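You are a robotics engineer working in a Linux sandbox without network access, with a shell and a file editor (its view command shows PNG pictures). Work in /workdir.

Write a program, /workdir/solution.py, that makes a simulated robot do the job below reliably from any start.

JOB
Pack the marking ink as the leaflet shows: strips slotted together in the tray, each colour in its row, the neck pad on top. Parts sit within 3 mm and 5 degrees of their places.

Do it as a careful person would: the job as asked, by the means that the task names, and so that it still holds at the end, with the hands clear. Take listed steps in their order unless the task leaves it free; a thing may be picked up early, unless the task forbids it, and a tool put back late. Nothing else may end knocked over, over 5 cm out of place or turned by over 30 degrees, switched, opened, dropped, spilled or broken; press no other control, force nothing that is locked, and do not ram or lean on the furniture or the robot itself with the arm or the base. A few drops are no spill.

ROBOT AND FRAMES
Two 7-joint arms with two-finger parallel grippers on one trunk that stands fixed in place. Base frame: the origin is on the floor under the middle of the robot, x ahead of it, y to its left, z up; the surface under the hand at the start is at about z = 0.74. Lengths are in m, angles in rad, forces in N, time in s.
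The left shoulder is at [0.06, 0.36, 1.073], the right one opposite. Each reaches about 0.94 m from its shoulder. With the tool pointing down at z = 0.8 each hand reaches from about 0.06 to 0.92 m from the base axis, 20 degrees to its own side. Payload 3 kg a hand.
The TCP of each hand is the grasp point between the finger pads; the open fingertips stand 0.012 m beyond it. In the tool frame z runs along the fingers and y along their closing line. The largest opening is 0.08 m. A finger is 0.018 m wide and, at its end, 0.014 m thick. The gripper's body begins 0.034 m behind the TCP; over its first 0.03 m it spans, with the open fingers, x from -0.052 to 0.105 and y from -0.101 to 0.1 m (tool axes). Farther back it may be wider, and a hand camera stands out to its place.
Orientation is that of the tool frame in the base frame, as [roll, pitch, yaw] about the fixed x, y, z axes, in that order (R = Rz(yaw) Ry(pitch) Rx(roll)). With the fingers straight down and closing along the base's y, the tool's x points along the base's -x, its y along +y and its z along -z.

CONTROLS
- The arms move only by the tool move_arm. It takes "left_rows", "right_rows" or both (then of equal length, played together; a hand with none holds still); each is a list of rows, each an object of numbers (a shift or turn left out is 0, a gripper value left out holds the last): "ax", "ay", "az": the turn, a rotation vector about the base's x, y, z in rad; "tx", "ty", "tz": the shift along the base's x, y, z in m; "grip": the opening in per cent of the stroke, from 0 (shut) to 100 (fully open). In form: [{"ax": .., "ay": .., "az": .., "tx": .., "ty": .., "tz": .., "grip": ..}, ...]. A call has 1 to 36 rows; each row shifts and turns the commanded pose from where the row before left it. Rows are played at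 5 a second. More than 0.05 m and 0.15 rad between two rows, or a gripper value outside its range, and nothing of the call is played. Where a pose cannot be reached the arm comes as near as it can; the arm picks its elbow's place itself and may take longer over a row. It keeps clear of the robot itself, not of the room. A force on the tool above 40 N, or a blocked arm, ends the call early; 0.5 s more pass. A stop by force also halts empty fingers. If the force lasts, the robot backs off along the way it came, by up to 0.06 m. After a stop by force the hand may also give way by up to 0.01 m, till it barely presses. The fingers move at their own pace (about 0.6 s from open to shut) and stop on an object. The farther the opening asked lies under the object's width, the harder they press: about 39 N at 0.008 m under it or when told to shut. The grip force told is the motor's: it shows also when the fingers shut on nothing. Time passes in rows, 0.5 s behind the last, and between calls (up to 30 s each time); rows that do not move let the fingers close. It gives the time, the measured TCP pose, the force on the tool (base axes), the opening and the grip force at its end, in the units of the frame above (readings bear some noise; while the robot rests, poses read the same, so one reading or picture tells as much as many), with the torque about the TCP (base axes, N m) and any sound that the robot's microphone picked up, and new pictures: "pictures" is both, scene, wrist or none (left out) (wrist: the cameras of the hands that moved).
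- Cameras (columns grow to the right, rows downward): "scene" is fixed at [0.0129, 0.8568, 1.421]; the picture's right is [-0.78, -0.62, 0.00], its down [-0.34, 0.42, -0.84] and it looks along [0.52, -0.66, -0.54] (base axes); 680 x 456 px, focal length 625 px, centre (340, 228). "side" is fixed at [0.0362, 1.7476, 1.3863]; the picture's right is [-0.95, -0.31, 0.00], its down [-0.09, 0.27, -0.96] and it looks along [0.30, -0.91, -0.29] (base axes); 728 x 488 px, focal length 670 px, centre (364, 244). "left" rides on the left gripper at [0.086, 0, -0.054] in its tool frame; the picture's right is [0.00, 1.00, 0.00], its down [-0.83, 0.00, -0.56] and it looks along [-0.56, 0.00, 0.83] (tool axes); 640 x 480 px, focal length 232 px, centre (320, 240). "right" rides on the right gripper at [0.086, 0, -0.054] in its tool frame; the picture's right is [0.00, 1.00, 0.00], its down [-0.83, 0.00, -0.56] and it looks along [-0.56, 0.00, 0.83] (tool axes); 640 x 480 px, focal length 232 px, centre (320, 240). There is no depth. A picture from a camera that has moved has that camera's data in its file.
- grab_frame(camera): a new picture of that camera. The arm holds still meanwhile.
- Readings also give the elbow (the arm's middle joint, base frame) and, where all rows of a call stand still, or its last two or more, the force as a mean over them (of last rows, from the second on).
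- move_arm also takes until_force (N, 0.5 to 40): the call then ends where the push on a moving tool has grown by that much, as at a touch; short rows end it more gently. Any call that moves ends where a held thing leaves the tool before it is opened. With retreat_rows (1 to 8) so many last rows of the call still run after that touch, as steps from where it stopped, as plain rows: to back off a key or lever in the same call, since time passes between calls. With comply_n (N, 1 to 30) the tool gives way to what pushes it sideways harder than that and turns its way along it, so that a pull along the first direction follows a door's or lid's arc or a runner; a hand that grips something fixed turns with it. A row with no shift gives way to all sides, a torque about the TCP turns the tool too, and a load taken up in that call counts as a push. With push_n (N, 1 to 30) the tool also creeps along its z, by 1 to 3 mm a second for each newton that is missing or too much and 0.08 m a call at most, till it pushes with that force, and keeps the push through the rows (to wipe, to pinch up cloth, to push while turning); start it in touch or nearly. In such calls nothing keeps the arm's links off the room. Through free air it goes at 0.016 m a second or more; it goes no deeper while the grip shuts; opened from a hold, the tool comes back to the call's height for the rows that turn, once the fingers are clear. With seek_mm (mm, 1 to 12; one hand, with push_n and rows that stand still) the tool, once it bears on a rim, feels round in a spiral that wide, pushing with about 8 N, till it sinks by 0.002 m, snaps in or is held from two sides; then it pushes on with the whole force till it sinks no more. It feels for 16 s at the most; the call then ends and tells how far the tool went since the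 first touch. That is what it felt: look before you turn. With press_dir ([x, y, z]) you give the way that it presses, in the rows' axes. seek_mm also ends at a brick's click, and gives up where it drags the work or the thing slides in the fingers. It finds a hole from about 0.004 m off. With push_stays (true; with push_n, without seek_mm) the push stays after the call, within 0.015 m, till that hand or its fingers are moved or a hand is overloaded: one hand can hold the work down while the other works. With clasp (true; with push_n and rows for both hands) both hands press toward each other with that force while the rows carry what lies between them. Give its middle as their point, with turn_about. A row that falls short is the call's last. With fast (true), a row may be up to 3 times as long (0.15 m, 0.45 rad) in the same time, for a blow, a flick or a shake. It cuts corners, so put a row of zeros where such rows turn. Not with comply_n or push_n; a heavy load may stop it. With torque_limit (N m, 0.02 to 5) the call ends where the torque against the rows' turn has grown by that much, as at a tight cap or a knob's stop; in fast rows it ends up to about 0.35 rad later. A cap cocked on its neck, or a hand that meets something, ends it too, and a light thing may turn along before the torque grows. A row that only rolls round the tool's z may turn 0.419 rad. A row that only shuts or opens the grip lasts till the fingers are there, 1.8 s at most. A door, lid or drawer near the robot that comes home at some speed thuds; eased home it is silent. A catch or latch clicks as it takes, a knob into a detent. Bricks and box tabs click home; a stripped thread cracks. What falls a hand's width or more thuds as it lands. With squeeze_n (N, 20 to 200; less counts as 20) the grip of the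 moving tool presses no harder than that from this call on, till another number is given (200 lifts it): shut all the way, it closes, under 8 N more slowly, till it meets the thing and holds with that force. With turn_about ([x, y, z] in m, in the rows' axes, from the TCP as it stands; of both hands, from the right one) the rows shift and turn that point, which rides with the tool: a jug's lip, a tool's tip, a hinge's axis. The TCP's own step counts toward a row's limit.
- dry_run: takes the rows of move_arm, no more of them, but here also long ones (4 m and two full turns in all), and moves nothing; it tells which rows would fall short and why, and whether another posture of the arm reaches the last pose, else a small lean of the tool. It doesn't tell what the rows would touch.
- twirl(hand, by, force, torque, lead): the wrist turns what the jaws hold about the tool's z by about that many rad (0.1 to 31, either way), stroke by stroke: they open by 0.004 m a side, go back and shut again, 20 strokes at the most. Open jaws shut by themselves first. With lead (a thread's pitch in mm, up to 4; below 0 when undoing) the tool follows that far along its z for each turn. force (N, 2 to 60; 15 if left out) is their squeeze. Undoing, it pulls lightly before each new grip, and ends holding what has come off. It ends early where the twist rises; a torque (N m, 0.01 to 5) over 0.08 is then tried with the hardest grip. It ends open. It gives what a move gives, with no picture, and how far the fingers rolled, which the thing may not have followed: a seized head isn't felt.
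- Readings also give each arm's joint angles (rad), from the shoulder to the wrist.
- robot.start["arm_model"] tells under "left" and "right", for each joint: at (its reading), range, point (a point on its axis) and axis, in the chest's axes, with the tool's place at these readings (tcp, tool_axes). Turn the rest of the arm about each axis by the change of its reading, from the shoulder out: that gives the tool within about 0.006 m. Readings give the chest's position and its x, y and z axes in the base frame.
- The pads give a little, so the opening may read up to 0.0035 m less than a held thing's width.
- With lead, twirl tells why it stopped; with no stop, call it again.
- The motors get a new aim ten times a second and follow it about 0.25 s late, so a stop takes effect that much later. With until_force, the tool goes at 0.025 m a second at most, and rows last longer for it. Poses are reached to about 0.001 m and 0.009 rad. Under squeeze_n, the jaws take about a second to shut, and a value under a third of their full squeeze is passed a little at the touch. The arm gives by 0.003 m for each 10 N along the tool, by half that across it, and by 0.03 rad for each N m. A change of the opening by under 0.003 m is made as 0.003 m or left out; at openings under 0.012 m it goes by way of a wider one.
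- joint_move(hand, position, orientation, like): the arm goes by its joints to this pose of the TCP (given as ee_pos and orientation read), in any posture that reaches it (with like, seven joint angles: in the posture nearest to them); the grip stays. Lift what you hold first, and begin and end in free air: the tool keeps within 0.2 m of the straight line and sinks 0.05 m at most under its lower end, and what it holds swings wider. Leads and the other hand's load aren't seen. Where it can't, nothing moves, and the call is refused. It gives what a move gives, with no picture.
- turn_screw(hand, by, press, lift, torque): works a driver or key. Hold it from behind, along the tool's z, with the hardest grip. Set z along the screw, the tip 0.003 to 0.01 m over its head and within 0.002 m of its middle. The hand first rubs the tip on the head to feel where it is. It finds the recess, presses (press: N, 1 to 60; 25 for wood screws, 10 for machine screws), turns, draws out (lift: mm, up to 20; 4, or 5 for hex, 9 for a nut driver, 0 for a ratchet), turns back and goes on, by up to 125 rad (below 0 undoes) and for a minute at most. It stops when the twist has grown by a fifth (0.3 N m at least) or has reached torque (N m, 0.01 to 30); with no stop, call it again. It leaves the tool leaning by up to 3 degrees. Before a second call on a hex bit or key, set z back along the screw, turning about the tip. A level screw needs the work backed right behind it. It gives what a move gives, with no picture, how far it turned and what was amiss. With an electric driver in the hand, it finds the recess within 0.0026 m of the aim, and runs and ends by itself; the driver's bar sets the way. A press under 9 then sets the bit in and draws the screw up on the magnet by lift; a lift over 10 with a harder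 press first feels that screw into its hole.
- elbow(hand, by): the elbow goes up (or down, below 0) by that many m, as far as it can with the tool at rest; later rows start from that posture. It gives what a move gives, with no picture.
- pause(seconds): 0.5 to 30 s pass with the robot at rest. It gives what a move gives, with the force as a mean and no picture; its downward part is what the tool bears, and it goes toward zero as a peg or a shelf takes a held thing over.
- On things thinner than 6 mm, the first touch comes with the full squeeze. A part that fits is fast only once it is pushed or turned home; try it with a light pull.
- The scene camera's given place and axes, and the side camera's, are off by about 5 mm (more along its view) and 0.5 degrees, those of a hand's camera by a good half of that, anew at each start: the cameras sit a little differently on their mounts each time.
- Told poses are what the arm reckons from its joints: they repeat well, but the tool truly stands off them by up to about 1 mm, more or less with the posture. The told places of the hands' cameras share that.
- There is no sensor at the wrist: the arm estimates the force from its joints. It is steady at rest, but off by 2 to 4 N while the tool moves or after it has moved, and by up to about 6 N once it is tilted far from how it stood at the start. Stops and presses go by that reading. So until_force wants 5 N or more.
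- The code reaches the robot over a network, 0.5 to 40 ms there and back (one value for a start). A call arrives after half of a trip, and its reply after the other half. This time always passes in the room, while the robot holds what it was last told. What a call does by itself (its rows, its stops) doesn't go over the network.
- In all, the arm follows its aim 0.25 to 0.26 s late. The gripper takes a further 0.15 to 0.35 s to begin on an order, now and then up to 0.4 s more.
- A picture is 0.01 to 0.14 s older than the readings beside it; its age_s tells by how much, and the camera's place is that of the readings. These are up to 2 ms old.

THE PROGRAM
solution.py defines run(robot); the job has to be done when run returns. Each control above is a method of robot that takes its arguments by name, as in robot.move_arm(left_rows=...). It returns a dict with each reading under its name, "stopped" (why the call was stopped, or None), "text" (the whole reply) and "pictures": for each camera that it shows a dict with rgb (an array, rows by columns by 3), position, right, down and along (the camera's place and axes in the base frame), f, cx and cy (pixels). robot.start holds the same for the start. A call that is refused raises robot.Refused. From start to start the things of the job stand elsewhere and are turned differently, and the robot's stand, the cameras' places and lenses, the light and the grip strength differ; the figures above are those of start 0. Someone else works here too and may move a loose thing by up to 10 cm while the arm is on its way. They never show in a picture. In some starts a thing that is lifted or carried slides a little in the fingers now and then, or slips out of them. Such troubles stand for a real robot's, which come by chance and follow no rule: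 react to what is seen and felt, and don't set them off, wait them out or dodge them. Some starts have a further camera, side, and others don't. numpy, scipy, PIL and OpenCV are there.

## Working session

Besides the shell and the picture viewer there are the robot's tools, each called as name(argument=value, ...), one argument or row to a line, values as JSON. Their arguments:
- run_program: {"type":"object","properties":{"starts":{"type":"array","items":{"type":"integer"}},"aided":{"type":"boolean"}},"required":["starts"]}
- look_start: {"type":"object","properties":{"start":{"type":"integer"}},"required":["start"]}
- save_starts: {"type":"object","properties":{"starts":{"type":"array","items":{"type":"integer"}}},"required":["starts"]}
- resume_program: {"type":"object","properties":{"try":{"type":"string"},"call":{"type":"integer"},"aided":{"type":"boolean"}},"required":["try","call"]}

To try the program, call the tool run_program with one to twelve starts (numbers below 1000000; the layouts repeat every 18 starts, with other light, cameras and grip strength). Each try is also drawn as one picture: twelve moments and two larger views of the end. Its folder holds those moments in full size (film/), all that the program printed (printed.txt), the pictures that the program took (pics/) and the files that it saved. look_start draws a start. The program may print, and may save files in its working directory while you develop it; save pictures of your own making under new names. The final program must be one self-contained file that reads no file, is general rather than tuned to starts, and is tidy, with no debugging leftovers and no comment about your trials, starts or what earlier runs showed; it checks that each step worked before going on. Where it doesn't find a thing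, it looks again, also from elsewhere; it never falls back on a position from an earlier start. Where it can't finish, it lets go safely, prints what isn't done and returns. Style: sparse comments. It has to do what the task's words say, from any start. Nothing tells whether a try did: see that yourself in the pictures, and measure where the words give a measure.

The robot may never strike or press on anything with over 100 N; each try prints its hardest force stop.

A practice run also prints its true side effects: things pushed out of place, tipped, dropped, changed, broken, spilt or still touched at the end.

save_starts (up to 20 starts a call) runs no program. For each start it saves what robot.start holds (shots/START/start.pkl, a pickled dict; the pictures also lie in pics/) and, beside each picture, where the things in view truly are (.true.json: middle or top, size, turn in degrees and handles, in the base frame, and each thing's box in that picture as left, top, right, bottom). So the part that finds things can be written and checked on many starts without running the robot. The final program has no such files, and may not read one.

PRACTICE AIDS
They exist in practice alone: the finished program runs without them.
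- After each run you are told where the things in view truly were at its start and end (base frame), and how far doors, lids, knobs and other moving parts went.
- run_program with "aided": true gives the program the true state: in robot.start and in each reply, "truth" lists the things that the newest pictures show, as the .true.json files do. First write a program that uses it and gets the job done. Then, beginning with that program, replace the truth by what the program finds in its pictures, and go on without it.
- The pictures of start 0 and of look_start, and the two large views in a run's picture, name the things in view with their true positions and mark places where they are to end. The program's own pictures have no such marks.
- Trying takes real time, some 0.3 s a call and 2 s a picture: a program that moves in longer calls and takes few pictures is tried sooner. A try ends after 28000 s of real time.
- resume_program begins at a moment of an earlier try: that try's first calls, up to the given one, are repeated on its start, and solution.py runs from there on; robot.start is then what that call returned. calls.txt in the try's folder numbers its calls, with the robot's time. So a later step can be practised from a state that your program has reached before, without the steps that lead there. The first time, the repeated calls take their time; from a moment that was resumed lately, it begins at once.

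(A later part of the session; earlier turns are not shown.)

```bash
cd /workdir && cat src/d_hand.py src/z_debug.py
```

```text
# ---------------------------------------------------------------- the hands

def hand_boxes(opening):
    """Middles and half sizes of boxes round the hand in the tool frame: the body first, then the fingers."""
    boxes = [((-.052, -.101, -.064), (.105, .101, -.034)), ((-.07, -.11, -.3), (.12, .11, -.064))]
    for side in (-1, 1):
        for thick, back, tip in ((.014, -.012, .012), (.02, -.024, -.012), (.03, -.034, -.024)):
            boxes.append(((-.009, side * opening / 2, back), (.009, side * (opening / 2 + thick), tip)))
    boxes = np.array(boxes)
    return boxes.mean(1), abs(boxes[:, 1] - boxes[:, 0]) / 2


def clearance(T, opening, points, fingers=True):
    """Least distance between the hand at T and the points or the table."""
    middle, half = (a if fingers else a[:2] for a in hand_boxes(opening))
    least = np.min(apply(T, middle)[:, 2] - half @ abs(T[2, :3])) - TABLE
    points = points[np.linalg.norm(points - apply(T, [0, 0, -.1]), axis=1) < .28]
    if len(points):
        out = abs((points - T[:3, 3]) @ T[:3, :3] - middle[:, None]) - half[:, None]
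        least = min(least, np.min(np.linalg.norm(np.maximum(out, 0), axis=2) + np.minimum(out.max(2), 0)))
    return least


class Hand:
    def __init__(self, robot, name):
        self.robot, self.name = robot, name
        self.side = 1 if name == "left" else -1
        self.shoulder = np.array([.06, .36 * self.side, 1.073])
        self.rest = tool((.33, .5 * self.side, 1.12))
        self.mount = Mount()
        self.reply = robot.start
        self.aim = self.T
        self.load = self.grasp = None

    @property
    def T(self):
        T = frame(self.reply[self.name + "_ee_pos"])
        T[:3, :3] = Rotation.from_euler("xyz", self.reply[self.name + "_orientation"]).as_matrix()
        return T

    @property
    def opening(self):
        return self.reply[self.name + "_grip_width"]

    def bearing(self, position):
        return np.arctan2(position[1] - self.shoulder[1], position[0] - self.shoulder[0])

    def coordinates(self, T):
        """Position, yaw, lean and roll, with the yaw unwrapped about the middle of the last joint's range."""
        yaw, pitch, roll = Rotation.from_matrix(T[:3, :3] @ DOWN).as_euler("ZYX")
        middle = self.bearing(T[:3, 3]) - self.side * np.pi / 4
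        return np.r_[T[:3, 3], middle + wrap(yaw - middle), -pitch, roll]

    def stretch(self, T):
        """Distance from the shoulder to the wrist's centre."""
        z = T[:3, 2]
        back = self.shoulder - (T[:3, 3] - .207 * z)
        across = back - (back @ z) * z
        return np.linalg.norm(back - .088 * across / max(np.linalg.norm(across), 1e-6))

    def strain(self, T):
        """How awkward the pose is for the arm; inf if it is out of reach."""
        stretch = self.stretch(T)
        turn = wrap(heading(T @ np.diag([-1, 1, -1, 1])) - self.bearing(T[:3, 3]) + self.side * np.pi / 4)
        if stretch > .711 or abs(turn) > 2.65:
            return np.inf
        return (1.5 * ramp(stretch, .66, .711) ** 2 + ramp(stretch, .27, .17) + ramp(abs(turn), 2.1, 2.65)
                + .08 * abs(turn - self.side * np.pi / 4))

    def between(self, A, B, shift=.04, turn=.13):
        a, b = self.coordinates(A), self.coordinates(B)
        count = int(max(np.linalg.norm((b - a)[:3]) / shift, np.linalg.norm((b - a)[3:]) * 1.1 / turn)) + 1
        return [tool(c[:3], *c[3:]) for c in np.linspace(a, b, count + 1)[1:]]

    @staticmethod
    def rows(poses):
        keys = ("tx", "ty", "tz", "ax", "ay", "az")
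        return [dict(zip(keys, map(float, np.r_[B[:3, 3] - A[:3, 3], twist(B @ inverse(A))[3:]])))
                for A, B in zip(poses, poses[1:])]

    def reaches(self, goals):
        poses = [self.aim]
        for goal in goals:
            poses += self.between(poses[-1], goal, .4, .8)
        try:
            return "every row is in reach" in self.robot.dry_run(**{self.name + "_rows": self.rows(poses)})["text"]
        except self.robot.Refused:
            return False

    def send(self, rows, **options):
        self.reply = self.robot.move_arm(**{self.name + "_rows": rows}, **options)

    def go(self, *goals, opening=None, look=False):
        """Move through free air, halting for a row at each goal."""
        poses = [self.aim]
        for goal in goals:
            poses += self.between(poses[-1], goal) + [goal]
        rows = self.rows(poses)
        if opening is not None:
            rows[max(len(rows) - 5, 0)]["grip"] = opening / .0008
        for first in range(0, len(rows), 36):
            last = look and first + 36 >= len(rows)
            self.send(rows[first:first + 36], **({"pictures": "wrist"} if last else {}))
            if self.reply["stopped"]:
                self.aim = self.T
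                raise Trouble(self.reply["stopped"])
        off = twist(inverse(goals[-1]) @ self.T)
        if np.linalg.norm(off[:3]) > .004 or np.linalg.norm(off[3:]) > .03:
            self.aim = self.T
            raise Trouble("the arm fell short")
        self.aim = goals[-1] @ frame(.2 * off[:3], .2 * off[3:])
        return self.view() if look else None

    def feel(self, goal, force=8, look=False):
        """Move straight and slowly till something is touched; gives the distance that was left."""
        start, way = self.aim[:3, 3], goal[:3, 3] - self.aim[:3, 3]
        rows = self.rows([self.aim] + self.between(self.aim, goal) + [goal])
        self.send(rows, until_force=force, **({"pictures": "wrist"} if look else {}))
        self.aim = goal
        if not self.reply["stopped"]:
            return 0.0
        if "row's line" not in self.reply["stopped"]:
            self.aim = self.T
            raise Trouble(self.reply["stopped"])
        left = way * (1 - (self.T[:3, 3] - start) @ way / (way @ way))
        self.aim = moved(goal, *-left)
        return np.linalg.norm(left)

    def grip(self, opening):
        self.send([{"grip": opening / .0008}])

    def view(self):
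        pictures = self.reply.get("pictures") or {}
        if self.name not in pictures or self.reply is self.robot.start:
            pictures = self.robot.grab_frame(camera=self.name)["pictures"]
        return View(pictures[self.name], self.mount, self.T, self.opening)




# ==== development only ====
import pickle as _pickle, traceback as _tb, time as _time
_TXT = [None]
def _say(*a):
    print(*a, file=_TXT[0], flush=True)
def _p(T):
    return 'None' if T is None else '(%.4f,%.4f,%.4f,%.1f)' % (*T[:3, 3], np.degrees(heading(T)))
class _Rec:
    def __init__(s, robot):
        s.robot, s.start, s.Refused = robot, robot.start, robot.Refused
        s.f = open('log.pkl', 'wb'); s.n = 0; s.clock = 0; s.truth = robot.start.get('truth')
        s.dump('start', {}, robot.start)
    def dump(s, name, kw, r):
        if isinstance(r, dict):
            r = dict(r)
            if r.get('pictures'):
                r['pictures'] = {k: {**p, 'rgb': cv2.imencode('.png', np.asarray(p['rgb']), [cv2.IMWRITE_PNG_COMPRESSION, 1])[1]} for k, p in r['pictures'].items()}
        _pickle.dump((name, kw, r), s.f); s.f.flush()
    def __getattr__(s, name):
        def call(**kw):
            s.n += 1
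            try:
                r = getattr(s.robot, name)(**kw)
            except s.Refused as e:
                s.dump(name, kw, str(e)); _say('   refused', name, str(e)[:200]); raise
            s.dump(name, kw, r); s.clock = r.get('clock', s.clock); s.truth = r.get('truth') or s.truth
            if name == 'dry_run' and 'every row is in reach' not in r['text']: _say('   dry:', r['text'][:200])
            if r.get('stopped') and "row's line" not in r['stopped']: _say('   stop:', s.n, s.clock, r['stopped'][:100])
            for w in ('thud', 'click', 'crack'):
                if w in r.get('text', ''): _say('   sound', s.n, w)
            return r
        return call
def _wrap(cls, name, show):
    f = getattr(cls, name)
    def g(self, *a, **k):
        try:
            r = f(self, *a, **k)
        except Trouble as e:
            if not getattr(e, 'told', 0): _say('!! TROUBLE', _R[0].n, _R[0].clock, name, e); e.told = 1
            raise
        t = show(self, r, *a, **k)
        if t: _say('%d %.0fs %s %s' % (_R[0].n, _R[0].clock, name, t))
        return r
    setattr(cls, name, g)
_R = [None]
def _m(m): return 'none' if not m else 's%.2f c%.2f h%d' % (m.share, m.clash, m.hits)
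def _v(x): return '[' + ' '.join('%.1f' % (1000 * a) for a in x) + ']'
def _held(job, hand):
    tr = [t for t in _R[0].truth or [] if t['name'].split()[0] == hand.load.name.split()[0]]
    T = hand.T @ inverse(hand.grasp); c = apply(T, [0, 0, .048 if 'bottle' in hand.load.name else .033])
    t = min(tr, key=lambda t: np.linalg.norm(t['centre'] - c), default=None)
    return '' if not t or np.linalg.norm(t['centre'] - c) > .05 else ' true %s tilt %s' % (_v((t['centre'] - c) @ hand.T[:3, :3]), t['tilt'])
_wrap(Job, 'locate', lambda s, r, thing, views, *a: '%s %s %s' % (thing.name, _p(thing.T), _m(r)))
_wrap(Job, 'calibrate', lambda s, r, hand: '%s %s %.2f' % (hand.name, _v(twist(hand.mount.T)), hand.mount.swell))
_wrap(Job, 'take_stock', lambda s, r, v: '%s %s' % (r, ' '.join('%s%.3f,%.3f' % (b.tint[:3], *b.xy) for b in s.bottles)))
_wrap(Job, 'read_leaflet', lambda s, r, v: str(r))
_wrap(Job, 'choose', lambda s, r, *a, **k: 'None' if not r else '== %s %s lean %.2f x %.3f pick %.3f put %.3f' % (r[0].name, r[1].name, r[0].coordinates(r[3])[4], r[2][0, 3], r[0].stretch(r[3]), r[0].stretch(r[5])))
_wrap(Job, 'check_grasp', lambda s, r, hand, view: ('%s %s' % (_m(s.in_hand[0]), _v(s.in_hand[1])) if not isinstance(hand.load, Strip) else 'strip') + ' w%.1f' % (hand.opening * 1000) + _held(s, hand))
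_wrap(Job, 'seated', lambda s, r, place, view: '%s %s' % (place.name, r))
_wrap(Hand, 'feel', lambda s, r, *a, **k: '%.1f F%s' % (r * 1000, s.reply[s.name + '_contact_force']))
_wrap(Job, 'relay', lambda s, r, *a: 'RELAY')
_wrap(Job, 'survey', lambda s, r: 'odd: ' + str([(t['name'], t['centre'], t['yaw'], t['tilt']) for t in _R[0].truth or [] if t['tilt'] > 2]))
for _n in ('step', 'prepare', 'withdraw'): _wrap(Job, _n, lambda *a, **k: None)
_run = run
def run(robot, out='dbg.txt', rec=_Rec):
    _TXT[0] = open(out, 'w'); _R[0] = rec(robot)
    try:
        _run(_R[0])
    except Exception:
        _say(_tb.format_exc()); raise
    _say('END', _R[0].n, _R[0].clock)
```

```bash
cd /workdir && cat src/e_job.py
```

```text
# ---------------------------------------------------------------- the job

CARRY = TABLE + .114
LOOKOUTS = (
    {"left": (((.50, .40, 1.06), 0, -.3), ((.64, .14, 1.06), 0, -.2)),
     "right": (((.47, -.28, 1.06), 0, -.3), ((.68, -.16, 1.06), 0, -.2))},
    {"left": (((.66, .46, 1.06), -1.2, -.2), ((.42, .12, 1.06), -1.2, -.3)),
     "right": (((.42, -.10, 1.06), 1.2, -.3), ((.70, -.40, 1.06), 1.0, -.1))},
)


def carried(T, grasp):
    """The tool pose over T at which a thing held by this grasp clears all others."""
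    return moved(T, dz=max(CARRY - (T @ inverse(grasp))[2, 3], .03))


class Job:
    def __init__(self, robot):
        self.robot = robot
        self.hands = [Hand(robot, name) for name in ("left", "right")]
        self.tray, self.rack, self.pad, self.leaflet = Tray(), Rack(), Pad(), Leaflet()
        self.bottles, self.stages, self.surveys = [], [], 0
        self.active = None

    # ---- what is where

    @property
    def places(self):
        return [place for stage in self.stages for place in stage]

    def loose(self):
        for strip, at in self.rack.strips.items():
            strip.T = None if self.rack.T is None else self.rack.T @ at
        packed = [place.part for place in self.places]
        return [thing for thing in (*self.rack.strips, *self.bottles, self.pad)
                if thing.T is not None and thing not in packed and all(thing is not h.load for h in self.hands)]

    def obstacles(self, but=None):
        things = [(t, t.T) for t in (self.tray, self.rack, self.leaflet, *self.loose()) if t.T is not None]
        things += [(place.part, self.tray.T @ place.at) for place in self.places if place.part]
        return np.vstack([np.zeros((0, 3))] + [apply(T, thing.hull) for thing, T in things if thing is not but])

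    def locate(self, thing, views, within=None):
        """Find the thing where it was, or else by a search, near its old place or everywhere."""
        matches = [] if thing.T is None else [fit(thing, views, thing.T)]
        if not any(m.good and m.share > .6 for m in matches):
            area = {} if within is None else {"area": thing.xy[:, None] + (-within, within)}
            matches += [fit(thing, views, T) for T in search(thing, views, count=3, **area)]
        best = max((m for m in matches if m.good), key=lambda m: m.merit, default=None)
        if best:
            thing.T = thing.like(best.T, thing.T)
        return best

    def find_bottles(self, views):
        self.bottles = [h.load for h in self.hands if isinstance(h.load, Bottle)]
        for ink in INKS:
            model = Bottle(ink)
            matches = [fit(model, views, T, (.05, .05, 0, 0, 0, 0), reaches=(5, 3, 2))
                       for T in search(model, views, count=8)]
            for match in sorted((m for m in matches if m.good), key=lambda m: -m.merit):
                packed = np.all(abs(apply(inverse(self.tray.T), match.T[:3, 3])[:2]) < (.0965, .073))
                if self.missing(model.name) and not packed and all(apart(match.T, b.T) > .03 for b in self.bottles):
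                    self.bottles.append(Bottle(ink, match.T))

    def missing(self, name):
        return 3 - sum(t.name == name for t in self.bottles + [p.part for p in self.places if p.part])

    def take_stock(self, views):
        """Update every pose from the views; tells whether all things were found."""
        things = [self.tray, self.leaflet] + [self.rack] * bool(self.rack.strips)
        things += [self.pad] * (self.pad.T is None or self.pad in self.loose())
        found = [self.locate(thing, views) for thing in things]
        if found[0]:
            self.find_bottles(views)
        return all(found) and not any(self.missing(ink + " bottle") for ink in INKS)

    def clear_view(self, hand, view):
        return view.behind([apply(view.tool @ inverse(hand.grasp), p) for p in hand.load.parts]) if hand.load else view

    def look_round(self):
        views = []
        self.surveys += 1
        for hand in sorted(self.hands, key=lambda h: h is not self.active):
            for spot in LOOKOUTS[(self.surveys - 1) % 2][hand.name]:
                views.append(self.clear_view(hand, self.travel(hand, tool(*spot), look=True)))
        return views

    def survey(self):
        views = self.look_round()
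        return self.take_stock(views) or self.take_stock(views + self.look_round())

    def calibrate(self, hand):
        """Learn the seat of the hand's camera from views of the tray with the wrist turned this way and that."""
        bearing, points, views = hand.bearing(self.tray.xy), self.obstacles(), []
        inward = -np.array([np.cos(bearing), np.sin(bearing), 0])
        for turn, height, lean in ((1.4, .26, 0), (.7, .19, 0), (0, .21, -.25), (-.7, .19, 0), (-1.6, .26, 0)):
            poses = (tool(self.tray.T[:3, 3] + (0, 0, height) + inward * pull, bearing + hand.side * turn, lean)
                     for pull in np.arange(.02, .5, .01))
            T = next(T for T in poses if hand.stretch(T) < .69 and clearance(T, .08, points) > .03)
            views.append(self.travel(hand, T, look=True))
        hand.mount.T, hand.mount.swell = np.eye(4), 0.0
        match = fit(self.tray, views, self.tray.T, (.05, .05, .001, 0, 0, .5),
                    reaches=(16, 12, 8, 5, 3, 2, 2, 2), mount=hand.mount)
        if match.share < .7 or match.clash > .05:
            hand.mount.T, hand.mount.swell = np.eye(4), 0.0
            raise Trouble("the views of the tray disagree")
        self.tray.T = flat(*match.T[:2, 3], TABLE, heading(match.T))
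        return views

    def read_leaflet(self, views):
        """The order of the colours, from left to right in the leaflet's view from above."""
        votes = np.zeros((4, 4))
        for (i, row), (j, ink), view in itertools.product(enumerate(Leaflet.rows), enumerate(INKS), views):
            tint, seen = view.read(ink, apply(self.leaflet.T, row))
            votes[i, j] += tint[seen].sum()
        order = max(itertools.permutations(range(4)), key=lambda order: votes[range(4), order].sum())
        if np.sum(votes.argmax(1) == order) < 3:
            raise Trouble("the leaflet can't be read")
        return [INKS[j] for j in order]

    def prepare(self):
        views = self.look_round()
        if not (self.locate_roughly(self.tray, views) and self.locate_roughly(self.leaflet, views)):
            raise Trouble("the tray or the leaflet is not in sight")
        for hand in self.hands[::-1]:
            views += self.calibrate(hand)
        if not self.take_stock(views) and not self.survey():
            raise Trouble("not all parts are in sight")
        order = self.read_leaflet(views)
        self.worktop = Delaunay([thing.xy for thing in (self.tray, *self.loose())])
        self.tray.T = self.tray.like(self.tray.T, self.leaflet.T @ flat(0, 0, 0, -np.pi / 2))
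        self.stages = [[Place("long strip", flat(0, y, .004)) for y in (-PITCH / 2, PITCH / 2)],
                       [Place("short strip", flat(x, 0, .004, np.pi / 2)) for x in (-PITCH, 0, PITCH)]]
        self.stages += [[Place(ink + " bottle", flat(PITCH * (k - 1.5), y, .004)) for y in (-PITCH, 0, PITCH)]
                        for k, ink in enumerate(order)]
        self.stages += [[Place("neck pad", flat(0, 0, RIM))]]

    @staticmethod
    def locate_roughly(thing, views):
        thing.T = next(iter(search(thing, views, count=1)), None)
        return thing.T is not None

    # ---- planning

    def route(self, hand, start, goal):
        """Goals that lead from start to goal within reach and clear of all things."""
        points = self.obstacles()
        tree = cKDTree(points) if hand.load else None

        def passable(T):
            if hand.load:
                body = apply(T @ inverse(hand.grasp), np.vstack([hand.load.hull, *hand.load.parts]))
                if tree.query(body)[0].min() < .01:
                    return False
            return .17 < hand.stretch(T) < .714 and clearance(T, .04, points) > .006

        middle = (hand.coordinates(start) + hand.coordinates(goal)) / 2
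        inward = -np.array([np.cos(hand.bearing(middle)), np.sin(hand.bearing(middle))])
        detours = [[]] + [[tool(middle[:3] + (*inward * pull, rise), *middle[3:])]
                          for pull, rise in ((.07, 0), (.15, .03), (-.1, 0), (.25, .08), (.1, .15))]
        for via in detours:
            goals = via + [goal]
            path = [T for A, B in zip([start] + via, goals) for T in hand.between(A, B, .025, .15)]
            if all(map(passable, path[1:-1])):
                return goals
        raise Trouble("no clear way")

    def make_way(self, hand):
        for other in self.hands:
            if other is not hand and apart(other.aim, other.rest) > .01:
                other.go(*self.route(other, other.aim, other.rest))
        self.active = hand

    def travel(self, hand, goal, lift=None, **options):
        self.make_way(hand)
        first = [] if lift is None else [lift]
        return hand.go(*first, *self.route(hand, hand.aim if lift is None else lift, goal), **options)

    @staticmethod
    def best_poses(hand, thing, T, grasp, opening, points):
        """Tool poses that hold the thing at T by this grasp, each with its cost, cheapest first."""
        found = []
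        for variant in thing.variants(T):
            pose = variant @ grasp
            cost = max(hand.strain(pose), hand.strain(carried(pose, grasp)))
            if cost < np.inf:
                gap = clearance(pose, opening, points)
                if gap > .0015:
                    found.append((cost + 1.5 * ramp(gap, .012, .0015), pose))
        return sorted(found, key=lambda option: option[0])

    def plans(self, things, targets, hands=None):
        """(hand, thing, grasp, pick pose, target's index, set-down pose) for the cheapest ways."""
        options = []
        everything = self.obstacles()
        for hand in hands or self.hands:
            for k, (grasp, cost) in enumerate(things[0].grasps):
                if options and cost > sorted(o[0] for o in options)[:4][-1]:
                    continue
                ends = [(*end, i) for i, T in enumerate(targets)
                        for end in self.best_poses(hand, things[0], T, grasp, things[0].narrow, everything)[:2]]
                for thing in things if ends else ():
                    for start in self.best_poses(hand, thing, thing.T, grasp, thing.wide, self.obstacles(thing))[:2]:
                        options += [(cost + start[0] + end[0] + .2 * (hand is not self.active),
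                                     hand, thing, grasp, start[1], end[2], end[1]) for end in ends]
        return [option[1:] for option in sorted(options, key=lambda option: option[0])]

    def choose(self, things, targets, hands=None):
        for plan in self.plans(things, targets, hands)[:8]:
            hand, _, grasp, pick, _, put = plan
            self.make_way(hand)
            try:
                way = self.route(hand, hand.aim, carried(pick, grasp)) + [pick, carried(pick, grasp)]
                way += self.route(hand, way[-1], carried(put, grasp)) + [put]
            except Trouble:
                continue
            if hand.reaches(way):
                return plan
        return None

    # ---- handling

    def recheck(self, thing, view, within=.13):
        """Refresh the pose of a thing that is about to be taken; gives how far it was off."""
        before = thing.T
        if not self.locate(self.rack if thing in self.rack.strips else thing, [view], within):
            raise Trouble(f"the {thing.name} is not where it was")
        self.loose()
        return apart(before, thing.T) + .05 * np.linalg.norm(twist(inverse(before) @ thing.T)[3:])

    def pick(self, hand, thing, grasp, pose):
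        """Close the hand on the thing; False if it has moved, so that the plan no longer holds."""
        link = inverse(thing.T) @ pose
        if self.recheck(thing, self.travel(hand, carried(pose, grasp), opening=thing.wide, look=True)) > .008:
            return False
        pose = thing.T @ link
        hand.go(moved(pose, dz=.03))
        if hand.feel(pose, look=True) > .002:
            raise Trouble(f"something is in the way at the {thing.name}")
        before = thing.T
        if self.recheck(thing, hand.view(), .04) > .005:
            raise Trouble(f"the {thing.name} is not between the fingers")
        thing.T = before
        hand.grip(0)
        if not thing.width - .0035 < hand.opening < thing.width + .0015 or hand.opening < .001:
            raise Trouble(f"the fingers did not close on the {thing.name}")
        slip = twist(inverse(hand.T) @ pose) * (1, 0, 1, 0, 1, 0)
        hand.load, hand.grasp = thing, grasp @ inverse(frame(slip[:3], slip[3:]))
        self.rack.strips.pop(thing, None)
        return True

    def check_grasp(self, hand, view):
        """Measure how the load now sits in the fingers."""
        thing = hand.load
        if hand.opening < thing.width - .0035 or hand.opening < .001:
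            raise Trouble(f"the {thing.name} has left the hand")
        if isinstance(thing, Strip):
            return
        match = fit(thing, [view], view.tool @ inverse(hand.grasp), (.003, .0003, .003, .005, .05, .005), view.tool)
        self.in_hand = match, twist(inverse(view.tool) @ match.T @ hand.grasp)

    def put(self, hand, T, anchor=None):
        """Carry the load to the pose T, which moves with the anchor; let it down, let go and look."""
        thing = hand.load
        at = T if anchor is None else inverse(anchor.T) @ T
        lift = carried(hand.aim, hand.grasp)
        for _ in range(4):
            over = carried(T @ hand.grasp, hand.grasp)
            aside = T[:3, 0] * -.06 * (thing is self.pad)
            view = self.travel(hand, moved(over, *aside), lift=lift, look=True)
            self.check_grasp(hand, view)
            before, lift = T, None
            if anchor:
                if not self.locate(anchor, [self.clear_view(hand, view)], .13):
                    raise Trouble(f"the {anchor.name} is not where it was")
                T = anchor.T @ at
            if apart(before, T) > .01:
                continue
            pose = T @ hand.grasp
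            hand.go(*[carried(pose, hand.grasp)] * (thing is self.pad), moved(pose, dz=thing.entry + .008))
            if hand.feel(moved(pose, dz=-.003)) < .008:
                hand.grip(thing.narrow)
                hand.load, thing.T = None, T
                return hand.go(carried(pose, hand.grasp), look=True)
            lift = carried(pose, hand.grasp)
        raise Trouble(f"the {thing.name} does not go in")

    def seated(self, place, view):
        """Whether the view shows the place's part where it belongs."""
        thing, T = place.part, self.tray.T @ place.at
        if isinstance(thing, Strip):
            xs, light, best = np.linspace(.006 - thing.half, thing.half - .006, 40), view.rgb.mean(2), 0
            for y in np.linspace(-.001, .001, 5):
                lines = [view.project(apply(T, grid(xs, [y + side], [STRIP_HEIGHT]))) for side in (-.0035, 0, .0035)]
                left, top, right = (sample(light, line) for line in lines)
                seen = sample(view.free, lines[1]) > .9
                best = max(best, np.sum((top > 1.08 * np.maximum(left, right)) & seen) / max(seen.sum(), 10))
            return best > .4
        if isinstance(thing, Bottle):
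            points = apply(T, lathe([(.006, .08), (.006, .088), (.006, .095)], 8))
            return view.read(thing.tint, points)[0].mean() > .4
        match = fit(thing, [view], T)
        return match.good and apart(match.T, T) < .003

    def step(self, places):
        """Bring one part to one of these places."""
        things = [thing for thing in self.loose() if thing.name == places[0].name]
        if not things:
            raise Trouble(f"no {places[0].name} is in sight")
        targets = [self.tray.T @ place.at for place in places]
        plan = self.choose(things, targets)
        if not plan:
            return self.relay(things, targets)
        hand, thing, grasp, pick, index, put = plan
        if self.pick(hand, thing, grasp, pick):
            view = self.put(hand, put @ inverse(grasp), self.tray)
            places[index].part = thing
            self.bottles = [bottle for bottle in self.bottles if bottle is not thing]
            self.locate(self.tray, [view], .13)
            self.verdict = self.seated(places[index], view)

    def free_spots(self, room):
        """Places on the table with that much room round them, nearest to the robot's middle first."""
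        spots = grid(np.arange(.3, .9, .02), np.arange(-.5, .5, .02), [TABLE])
        spots = spots[self.worktop.find_simplex(spots[:, :2]) >= 0]
        points = np.vstack([self.obstacles()] + [apply(t.T, grid(np.linspace(-.06, .06, 5), np.linspace(-.06, .06, 5), [0]))
                                                 for t in (self.tray, self.rack, self.pad)])
        spots = spots[cKDTree(points[:, :2]).query(spots[:, :2])[0] > room]
        return [frame(spot) for spot in sorted(spots, key=lambda spot: np.hypot(spot[0] - .5, spot[1]))]

    def relay(self, things, targets):
        """Set a part down where the hand that reaches its place can take it."""
        if isinstance(things[0], Bottle):
            for spot in self.free_spots(.045)[:60:6]:
                stand_in = copy.copy(things[0])
                stand_in.T = spot
                plan = self.plans([stand_in], targets) and self.choose(things, [spot])
                if plan:
                    hand, thing, grasp, pick, _, put = plan
                    return self.pick(hand, thing, grasp, pick) and self.put(hand, put @ inverse(grasp))
        raise Trouble(f"no hand can bring the {things[0].name} to its place")

    def withdraw(self):
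        """Open the working hand and lift it clear."""
        hand = self.active
        if hand.load:
            hand.feel(moved(hand.aim, dz=-.002))
            hand.load = None
        hand.grip(max(hand.opening + .01, .016))
        hand.go(moved(hand.aim, dz=max(CARRY + .08 - hand.aim[2, 3], .005)))

    def work(self):
        self.prepare()
        setbacks = 0
        for stage in self.stages:
            while places := [place for place in stage if not place.part]:
                try:
                    self.step(places)
                except Trouble:
                    setbacks += 1
                    if setbacks > 3:
                        raise
                    self.withdraw()
                    self.survey()


def run(robot):
    job = Job(robot)
    try:
        job.work()
    except Trouble as trouble:
        print("Not done:", trouble)
    for hand in job.hands:
        hand.go(*job.route(hand, hand.aim, hand.rest))
```

```bash
cd /workdir && cat rp.py summ.sh build.py t10.py t11.py; ls runs | tail -30; ls runs/008_start1
```

```text
import pickle,cv2,numpy as np,re
from core import *
from mont import mont
from t10 import draw
def read(d):
    out=[]
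    with open(f'runs/{d}/log.pkl','rb') as f:
        while True:
            try: out.append(pickle.load(f))
            except EOFError: break
    return out
def decode(r):
    if isinstance(r,dict) and r.get('pictures'):
        r=dict(r); r['pictures']={k:{**p,'rgb':cv2.imdecode(p['rgb'],1)} for k,p in r['pictures'].items()}
    return r
class Run:
    def __init__(s,d):
        s.d=d; s.log=read(d); s.txt=open(f'runs/{d}/dbg.txt').read(); s.M={'left':Mount(),'right':Mount()}
        for h,v,sw in re.findall(r'calibrate (\w+) \[(.*)\] (\S+)',s.txt):
            x=np.array(list(map(float,v.split())))/1000; s.M[h].T=frame(x[:3],x[3:]); s.M[h].swell=float(sw)
    def hand(s,n):
        name,kw,r=s.log[n]; return kw.get('camera') or ('left' if 'left_rows' in kw else 'right')
    def view(s,n,h=None):
        h=h or s.hand(n); pic=decode(s.log[n][2])['pictures'][h]
        while not isinstance(s.log[n][2],dict) or h+'_ee_pos' not in s.log[n][2]: n-=1
        r=s.log[n][2]; T=frame(r[h+'_ee_pos']); T[:3,:3]=Rotation.from_euler('xyz',r[h+'_orientation']).as_matrix()
        return View(pic,s.M[h],T,r[h+'_grip_width'])
    def pics(s,a,b): return [n for n in range(a,min(b,len(s.log))) if isinstance(s.log[n][2],dict) and s.log[n][2].get('pictures')]
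    def truth(s,n,name=''):
        while not (isinstance(s.log[n][2],dict) and s.log[n][2].get('truth')): n-=1
        return [t for t in s.log[n][2]['truth'] if name in t['name']]
def img(v,t=''):
    im=np.clip(np.maximum(v.rgb[...,::-1],0)**.8*210,0,255).astype(np.uint8).copy(); cv2.putText(im,str(t),(5,470),0,.7,(0,255,255),2); return im
if __name__=='__main__':
    import sys
    R=Run(sys.argv[1]); ns=R.pics(int(sys.argv[2]),int(sys.argv[3])+1)
    mont([img(R.view(n),n) for n in ns],min(3,len(ns)),'v/a.png')
#!/bin/bash
for d in runs/$1_start*; do echo "--- $d $(tail -1 $d/dbg.txt | cut -c1-100) $(cat $d/printed.txt | head -2 | cut -c1-200)"; grep -E "TROUBLE|seated.*False|RELAY|stop:|sound|odd|Error|refused" $d/dbg.txt | cut -c1-${2:-170} | head -${3:-8}; done
import glob,sys
src=''.join(open(f).read() for f in sorted(glob.glob('src/[a-y]_*.py')))
open('core.py','w').write(src)
if len(sys.argv)>1:
    if sys.argv[1]=='debug': src+=open('src/z_debug.py').read()
    open('solution.py','w').write(src.rstrip()+'\n')
import pickle,sys,time,cv2,numpy as np
from core import *
from mont import mont
def draw(v,things):
    im=np.clip(v.rgb[...,::-1]*200,0,255).astype(np.uint8).copy(); im[v.free<.5]//=2
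    for t in things:
        own,uv,n=v.outline(t,t.T); o,b=v.edges(t.tint,uv,n,2)
        for p,oo,bb in zip(uv,o,b): cv2.circle(im,tuple(p.round().astype(int)),0,(0,255,0) if abs(oo)<1 else (0,0,255) if bb else (0,255,255),2 if 0 else 1)
    return im
if __name__=='__main__':
  for s in map(int,sys.argv[1:]):
    log,tr=pickle.load(open(f'runs/005_start{s}/log.pkl','rb')); M={'left':Mount(),'right':Mount()}
    V=[(tag,a,View(pic,M[a],T,w)) for tag,a,pic,T,w in log]
    sv=[v for tag,a,v in V if tag=='survey']; out=[]; things=[]
    t0=time.time()
    for th in (Tray(),Rack(),Pad(),Leaflet()):
        ms=[fit(th,sv,T) for T in search(th,sv,count=3)]
        out.append(th.name+' '+' '.join(f'[{m.T[0,3]:.3f},{m.T[1,3]:.3f},{np.degrees(heading(m.T)):.0f} h{m.hits} s{m.share:.2f} c{m.clash:.2f}]' for m in ms))
        if ms: th.T=ms[0].T; things.append(th)
    for ink in INKS:
        th=Bottle(ink); ms=[fit(th,sv,T,(.05,.05,0,0,0,0),(5,3,2)) for T in search(th,sv,count=5)]
        out.append(ink+' '+' '.join(f'[{m.T[0,3]:.3f},{m.T[1,3]:.3f} h{m.hits} s{m.share:.2f} c{m.clash:.2f}]' for m in ms))
        things+=[Bottle(ink,m.T) for m in ms[:3]]
    print(s,round(time.time()-t0,1),'s'); print('\n'.join(out))
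    mont([draw(v,things) for v in sv],2,'v/a.png',1.5)
import pickle,sys,time,cv2,numpy as np
from core import *
from t10 import draw
from mont import mont
np.set_printoptions(precision=1,suppress=True,linewidth=200)
for s in map(int,sys.argv[1:]):
    log,tr=pickle.load(open(f'runs/005_start{s}/log.pkl','rb')); M={'left':Mount(),'right':Mount()}
    V=[(tag,a,View(pic,M[a],T,w)) for tag,a,pic,T,w in log]
    sv=[v for tag,a,v in V if tag=='survey']; things=[]
    tray=Tray(); T0=search(tray,sv,count=1)[0]; tt=tr[0][0]; line=f'{s} '
    for h in M:
        vs=[v for tag,a,v in V if a==h and tag in('cal',)]
        m=fit(tray,vs,T0,(.05,.05,.001,0,0,.5),(16,12,8,5,3,2,2,2),M[h])
        line+=f"{h[0]} {twist(M[h].T)*1000} sw{M[h].swell:.2f} s{m.share:.2f} c{m.clash:.2f} e{(m.T[:3,3]-tt['centre']+[0,0,.035])*1000} {np.degrees(wrap(2*(heading(m.T)-np.radians(tt['yaw'])))/2):.2f} "
        per=[fit(tray,[v],m.T,reaches=(3,2)) for v in vs]; line+=f"pv{max(apart(p.T,m.T) for p in per)*1000:.1f} | "
    print(line); line='   '
    allv=[v for tag,a,v in V]
    for th in (Tray(),Rack(),Pad(),Leaflet()):
        ms=[fit(th,sv,T) for T in search(th,sv,count=2)]
        line+=th.name[:5]+' '+' '.join(f'[s{m.share:.2f} c{m.clash:.2f}]' for m in ms)+' '
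        if ms: th.T=ms[0].T; things.append(th)
        if isinstance(th,Rack):
            st=[np.array(t['centre']) for t in tr[0] if 'strip' in t['name']]
            line+=str(np.mean([min(((th.T@s_.T)[:2,3]-c[:2] for c in st),key=np.linalg.norm) for s_ in th.slots],0)*1000)+' '
        if isinstance(th,Leaflet): line+=f'{th.T[0,3]:.3f},{th.T[1,3]:.3f},{np.degrees(heading(th.T)):.0f}'
    print(line); line='   '
    for ink in INKS:
        th=Bottle(ink); ms=[fit(th,sv,T,(.05,.05,0,0,0,0),(5,3,2)) for T in search(th,sv,count=6)]
        ms.sort(key=lambda m:-(m.share-m.clash)*m.hits**.3)
        tb=[np.array(t['centre'][:2]) for t in tr[0] if ink in t['name']]
        e=[min(np.linalg.norm(m.T[:2,3]-c) for m in ms[:3])*1000 for c in tb]
        line+=f"{ink} e{max(e):.1f} min s{min(m.share for m in ms[:3]):.2f} c{max(m.clash for m in ms[:3]):.2f} h{min(m.hits for m in ms[:3])} next "+(f's{ms[3].share:.2f} c{ms[3].clash:.2f} h{ms[3].hits}' if len(ms)>3 else '')+' | '
        things+=[Bottle(ink,m.T) for m in ms[:3]]
    print(line)
    mont([draw(v,things) for v in sv],2,f'v/s{s}.png',1.5)
005_start18
005_start19
005_start20
005_start21
005_start22
005_start23
005_start24
005_start25
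005_start26
005_start27
005_start28
005_start29
006_start0
006_start4
006_start5
006_start7
007_start0
007_start4
008_start1
008_start10
008_start11
008_start12
008_start13
008_start2
008_start3
008_start5
008_start6
008_start7
008_start8
008_start9
calls.txt
dbg.txt
film
film.png
log.pkl
pics
printed.txt
solution.py
```

```bash
cd /workdir && for s in 5 10 3 13 12; do echo "=== $s"; grep -n -B5 -A6 "TROUBLE" runs/008_start$s/dbg.txt | cut -c1-170 | head -40; done
```

```text
=== 5
44-57 122s seated short strip True
45-58 122s choose == left short strip lean -0.00 x 0.000 pick 0.519 put 0.640
46-59 125s locate strip rack (0.6608,0.2988,0.7400,-67.3) s0.66 c0.05 h296
47-61 128s feel 0.0 F[-0.5, 0.0, 1.8]
48-61 128s locate strip rack (0.6615,0.2983,0.7400,112.7) s0.60 c0.16 h449
49:!! TROUBLE 61 128.4 step the short strip is not between the fingers
50-68 145s locate tray (0.6803,0.0369,0.7400,-84.2) s0.49 c0.03 h147
51-68 145s locate leaflet (0.8502,-0.0955,0.7400,3.5) s0.79 c0.08 h147
52-68 145s locate strip rack (0.6606,0.2981,0.7400,112.8) s0.70 c0.03 h340
53-68 145s locate neck pad (0.4863,0.0699,0.7400,90.7) s0.69 c0.02 h444
54-68 145s take_stock True bla0.670,-0.321 bla0.646,-0.135 bla0.853,-0.303 blu0.403,-0.139 blu0.755,-0.158 blu0.737,-0.429 red0.443,-0.337 red0.573,-0.334 red0.578,-0.197
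55-68 145s survey odd: []
--
140-166 351s choose == right red bottle lean 0.12 x 0.000 pick 0.276 put 0.663
141-167 354s locate red bottle (0.4421,-0.3369,0.7400,-3.0) s0.62 c0.19 h43
142-169 358s feel 0.0 F[-2.5, 2.0, 1.7]
143-169 358s locate red bottle (0.4418,-0.3369,0.7400,0.6) s0.57 c0.02 h87
144-   stop: 171 361.5 stopped in row 5 (right hand): the held thing left the tool; the commanded pose is now the measured 
145:!! TROUBLE 171 361.5 step stopped in row 5 (right hand): the held thing left the tool; the commanded pose is now the measured one
146-172 362s feel 0.0 F[-2.5, 0.6, 0.2]
147-179 376s locate tray (0.6830,0.0380,0.7400,-84.0) s0.67 c0.01 h489
148-179 376s locate leaflet (0.8494,-0.0913,0.7400,3.1) s0.90 c0.02 h131
149-179 376s locate neck pad (0.4871,0.0690,0.7400,90.3) s0.54 c0.04 h497
150-179 376s take_stock False gre0.508,-0.406 gre0.589,-0.452 gre0.509,-0.221
151-184 393s locate tray (0.6828,0.0384,0.7400,-83.9) s0.63 c0.01 h654
152-184 393s locate leaflet (0.8502,-0.0946,0.7400,3.2) s0.69 c0.06 h210
153-184 393s locate neck pad (0.4868,0.0694,0.7400,90.2) s0.64 c0.02 h956
154-184 393s take_stock False gre0.508,-0.406 gre0.509,-0.221 gre0.589,-0.451
155-184 393s survey odd: [('red marking ink bottle', [0.375, -0.321, 0.76], -102.0, 90)]
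156:!! TROUBLE 184 392.8 step no red bottle is in sight
157-191 408s locate tray (0.6831,0.0376,0.7400,-84.1) s0.68 c0.00 h484
158-191 408s locate leaflet (0.8492,-0.0914,0.7400,3.0) s0.88 c0.02 h135
159-191 408s locate neck pad (0.4868,0.0686,0.7400,90.4) s0.54 c0.04 h489
160-191 408s take_stock False gre0.508,-0.406 gre0.589,-0.452 gre0.508,-0.222
161-196 425s locate tray (0.6827,0.0380,0.7400,-83.8) s0.63 c0.01 h638
162-196 425s locate leaflet (0.8503,-0.0948,0.7400,3.2) s0.69 c0.06 h231
163-196 425s locate neck pad (0.4866,0.0694,0.7400,90.2) s0.62 c0.02 h929
164-196 425s take_stock False gre0.508,-0.406 gre0.509,-0.222 gre0.589,-0.452
165-196 425s survey odd: [('red marking ink bottle', [0.375, -0.321, 0.76], -102.0, 90)]
166:!! TROUBLE 196 424.7 step no red bottle is in sight
=== 10
44-57 133s seated short strip True
45-58 133s choose == left short strip lean -0.30 x 0.000 pick 0.557 put 0.703
46-59 135s locate strip rack (0.6735,0.3446,0.7400,-115.6) s0.80 c0.04 h273
47-61 139s feel 0.0 F[-1.2, -0.4, 1.8]
48-61 139s locate strip rack (0.6732,0.3444,0.7400,64.5) s0.55 c0.09 h305
49:!! TROUBLE 61 138.6 step the short strip is not between the fingers
50-68 158s locate tray (0.7823,0.0548,0.7400,-62.8) s0.80 c0.00 h225
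51-68 158s locate leaflet (0.9494,0.0254,0.7400,2.9) s0.93 c0.03 h133
52-68 158s locate strip rack (0.6743,0.3454,0.7400,64.5) s0.93 c0.03 h449
53-68 158s locate neck pad (0.5635,0.0987,0.7400,79.6) s0.67 c0.04 h315
54-68 158s take_stock True bla0.822,-0.413 bla0.755,-0.143 bla0.873,-0.282 blu0.519,-0.193 blu0.503,-0.284 blu0.803,-0.340 red0.738,-0.246 red0.484,-0.053 red0.689,-0.413
55-68 158s survey odd: []
--
120-145 331s locate blue bottle (0.8029,-0.3400,0.7400,-0.8) s0.66 c0.24 h41
121-147 335s feel 0.0 F[1.1, 1.2, -1.2]
122-147 335s locate blue bottle (0.8018,-0.3402,0.7400,-3.2) s0.73 c0.07 h99
123-   stop: 149 339.7 stopped in row 14 (right hand): the held thing left the tool; the commanded pose is now the measured
124-   sound 149 thud
125:!! TROUBLE 149 339.7 relay stopped in row 14 (right hand): the held thing left the tool; the commanded pose is now the measured one
126-150 341s feel 0.0 F[0.3, 1.2, 1.2]
127-157 355s locate tray (0.7828,0.0542,0.7400,-63.3) s0.81 c0.01 h393
128-157 355s locate leaflet (0.9495,0.0271,0.7400,2.6) s0.91 c0.09 h30
129-157 355s locate neck pad (0.5608,0.1033,0.7400,79.1) s0.66 c0.03 h591
130-157 355s take_stock False red0.485,-0.053 red0.689,-0.413 red0.738,-0.246 gre0.631,-0.318 gre0.564,-0.119 gre0.845,-0.121
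131-162 371s locate tray (0.7828,0.0541,0.7400,-63.2) s0.79 c0.01 h636
132-162 371s locate leaflet (0.9491,0.0256,0.7400,3.0) s0.86 c0.05 h156
133-162 371s locate neck pad (0.5607,0.1033,0.7400,79.1) s0.66 c0.03 h871
134-162 371s take_stock False red0.485,-0.053 red0.689,-0.413 red0.738,-0.246 gre0.631,-0.318 gre0.843,-0.119 gre0.564,-0.119
135-162 371s survey odd: [('blue marking ink bottle', [0.646, -0.018, 0.76], -17.0, 90)]
136:!! TROUBLE 162 370.7 step no blue bottle is in sight
137-169 388s locate tray (0.7828,0.0542,0.7400,-63.2) s0.80 c0.00 h385
138-169 388s locate leaflet (0.9493,0.0273,0.7400,2.3) s1.00 c0.00 h20
139-169 388s locate neck pad (0.5609,0.1033,0.7400,79.1) s0.72 c0.02 h644
140-169 388s take_stock False red0.485,-0.052 red0.689,-0.413 red0.738,-0.247 gre0.631,-0.318 gre0.845,-0.121 gre0.564,-0.119
141-174 404s locate tray (0.7829,0.0541,0.7400,-63.2) s0.77 c0.00 h601
142-174 404s locate leaflet (0.9495,0.0253,0.7400,3.1) s0.91 c0.02 h165
143-174 404s locate neck pad (0.5606,0.1034,0.7400,79.1) s0.70 c0.03 h928
144-174 404s take_stock False red0.738,-0.246 red0.485,-0.053 red0.689,-0.414 gre0.844,-0.119 gre0.631,-0.318 gre0.564,-0.119
145-174 404s survey odd: [('blue marking ink bottle', [0.646, -0.018, 0.76], -17.0, 90)]
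146:!! TROUBLE 174 404.5 step no blue bottle is in sight
=== 3
17-27 68s seated long strip True
18-28 68s choose == left long strip lean 0.12 x 0.000 pick 0.619 put 0.696
19-29 70s locate strip rack (0.7162,0.2643,0.7400,-101.1) s0.75 c0.03 h437
20-31 74s feel 0.0 F[0.4, -0.2, 0.5]
21-31 74s locate strip rack (0.7162,0.2643,0.7400,-101.1) none
22:!! TROUBLE 31 73.7 step the long strip is not where it was
23-38 91s locate tray (0.7483,0.0097,0.7400,-88.1) s0.78 c0.00 h226
24-38 91s locate leaflet (0.8611,-0.0662,0.7400,-2.6) s0.77 c0.02 h147
25-38 91s locate strip rack (0.7178,0.2639,0.7400,-100.8) s0.88 c0.02 h434
26-38 91s locate neck pad (0.5284,0.0086,0.7400,67.0) s0.81 c0.01 h429
27-38 91s take_stock True bla0.664,-0.311 bla0.820,-0.316 bla0.469,-0.312 blu0.755,-0.221 blu0.441,-0.146 blu0.683,-0.394 red0.516,-0.154 red0.585,-0.159 red0.416,-0.233 
28-38 91s survey odd: []
--
101-121 266s choose == right blue bottle lean 0.12 x 0.000 pick 0.514 put 0.685
102-122 270s locate blue bottle (0.6824,-0.3950,0.7400,3.5) s0.67 c0.11 h47
103-124 274s feel 0.0 F[1.0, 0.7, 1.0]
104-124 274s locate blue bottle (0.6829,-0.3954,0.7400,5.3) s0.49 c0.04 h72
105-   stop: 126 276.6 stopped in row 5 (right hand): the held thing left the tool; the commanded pose is now the measured 
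106:!! TROUBLE 126 276.6 step stopped in row 5 (right hand): the held thing left the tool; the commanded pose is now the measured one
107-127 278s feel 0.0 F[0.2, -1.8, -0.2]
108-134 292s locate tray (0.7505,0.0095,0.7400,-89.0) s0.79 c0.00 h446
109-134 292s locate leaflet (0.8609,-0.0663,0.7400,-3.6) s0.51 c0.00 h40
110-134 292s locate neck pad (0.5284,0.0085,0.7400,67.1) s0.80 c0.00 h750
111-134 292s take_stock True blu0.680,-0.382 blu0.755,-0.222 red0.585,-0.160 red0.515,-0.154 red0.416,-0.232 gre0.571,-0.439 gre0.826,-0.235 gre0.582,-0.275
112-134 292s survey odd: []
=== 13
152-180 370s seated green bottle True
153-181 370s choose == right green bottle lean -0.00 x 0.000 pick 0.312 put 0.636
154-182 373s locate green bottle (0.4337,-0.2211,0.7400,-1.6) s0.68 c0.05 h42
155-184 376s feel 0.0 F[0.1, -0.3, 1.6]
156-184 376s locate green bottle (0.4337,-0.2211,0.7400,-1.6) none
157:!! TROUBLE 184 376.2 step the green bottle is not where it was
158-191 393s locate tray (0.6788,0.0126,0.7400,-95.0) s0.79 c0.01 h192
159-191 393s locate leaflet (0.8479,-0.0267,0.7400,-1.5) s0.79 c0.12 h168
160-191 393s locate neck pad (0.4628,0.0496,0.7400,83.6) s0.83 c0.01 h546
161-191 393s take_stock True gre0.433,-0.221
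162-191 393s survey odd: []
163-193 398s choose == right green bottle lean -0.00 x 0.000 pick 0.313 put 0.637
=== 12
96-115 256s feel 2.7 F[0.9, 0.0, 0.1]
97-117 259s locate tray (0.6454,0.1537,0.7400,-124.4) s0.87 c0.00 h282
98-117 259s seated blue bottle True
99-119 263s choose == right blue bottle lean -0.30 x 0.000 pick 0.656 put 0.679
100-120 267s locate blue bottle (0.7647,-0.1214,0.7400,0.0) none
101:!! TROUBLE 120 266.9 step the blue bottle is not where it was
102-127 284s locate tray (0.6459,0.1536,0.7400,-124.5) s0.85 c0.00 h309
103-127 284s locate leaflet (0.8006,0.1706,0.7400,0.2) s0.92 c0.02 h120
104-127 284s locate neck pad (0.4267,0.1622,0.7400,94.2) s0.78 c0.01 h503
105-127 284s take_stock True blu0.764,-0.122 red0.360,-0.092 red0.434,-0.091 red0.685,-0.016 gre0.366,0.004 gre0.698,-0.112 gre0.505,-0.154
106-127 284s survey odd: []
107-129 288s choose == right blue bottle lean -0.30 x 0.000 pick 0.656 put 0.679
108-130 293s locate blue bottle (0.7644,-0.1215,0.7400,0.0) none
109:!! TROUBLE 130 293.1 step the blue bottle is not where it was
110-137 309s locate tray (0.6456,0.1538,0.7400,-124.4) s0.77 c0.03 h540
111-137 309s locate leaflet (0.7999,0.1697,0.7400,0.8) s0.87 c0.03 h145
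112-137 309s locate neck pad (0.4265,0.1623,0.7400,94.2) s0.73 c0.00 h498
113-137 309s take_stock True blu0.764,-0.122 red0.433,-0.092 red0.359,-0.093 red0.685,-0.016 gre0.365,0.003 gre0.504,-0.154 gre0.697,-0.113
114-137 309s survey odd: []
115-139 314s choose == right blue bottle lean -0.30 x 0.000 pick 0.655 put 0.679
116-140 319s locate blue bottle (0.7637,-0.1223,0.7400,0.0) none
117:!! TROUBLE 140 319.0 step the blue bottle is not where it was
118-147 336s locate tray (0.6458,0.1536,0.7400,-124.4) s0.84 c0.00 h304
119-147 336s locate leaflet (0.8004,0.1706,0.7400,0.3) s0.92 c0.02 h120
120-147 336s locate neck pad (0.4268,0.1620,0.7400,94.2) s0.76 c0.01 h490
121-147 336s take_stock True blu0.764,-0.122 red0.360,-0.092 red0.434,-0.091 red0.685,-0.016 gre0.698,-0.112 gre0.366,0.004 gre0.505,-0.154
122-147 336s survey odd: []
123-149 340s choose == right blue bottle lean -0.30 x 0.000 pick 0.656 put 0.679
--
141-169 382s choose == right red bottle lean -0.00 x 0.000 pick 0.374 put 0.670
142-170 386s locate red bottle (0.4330,-0.0910,0.7400,-0.7) s0.86 c0.00 h55
143-172 390s feel 0.0 F[-0.9, -0.5, 0.6]
144-172 390s locate red bottle (0.4326,-0.0914,0.7400,2.6) s0.89 c0.00 h124
145-   stop: 174 392.6 stopped in row 3 (right hand): the held thing left the tool; the commanded pose is now the measured 
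146:!! TROUBLE 174 392.6 step stopped in row 3 (right hand): the held thing left the tool; the commanded pose is now the measured one
147-END 176 396.7
```

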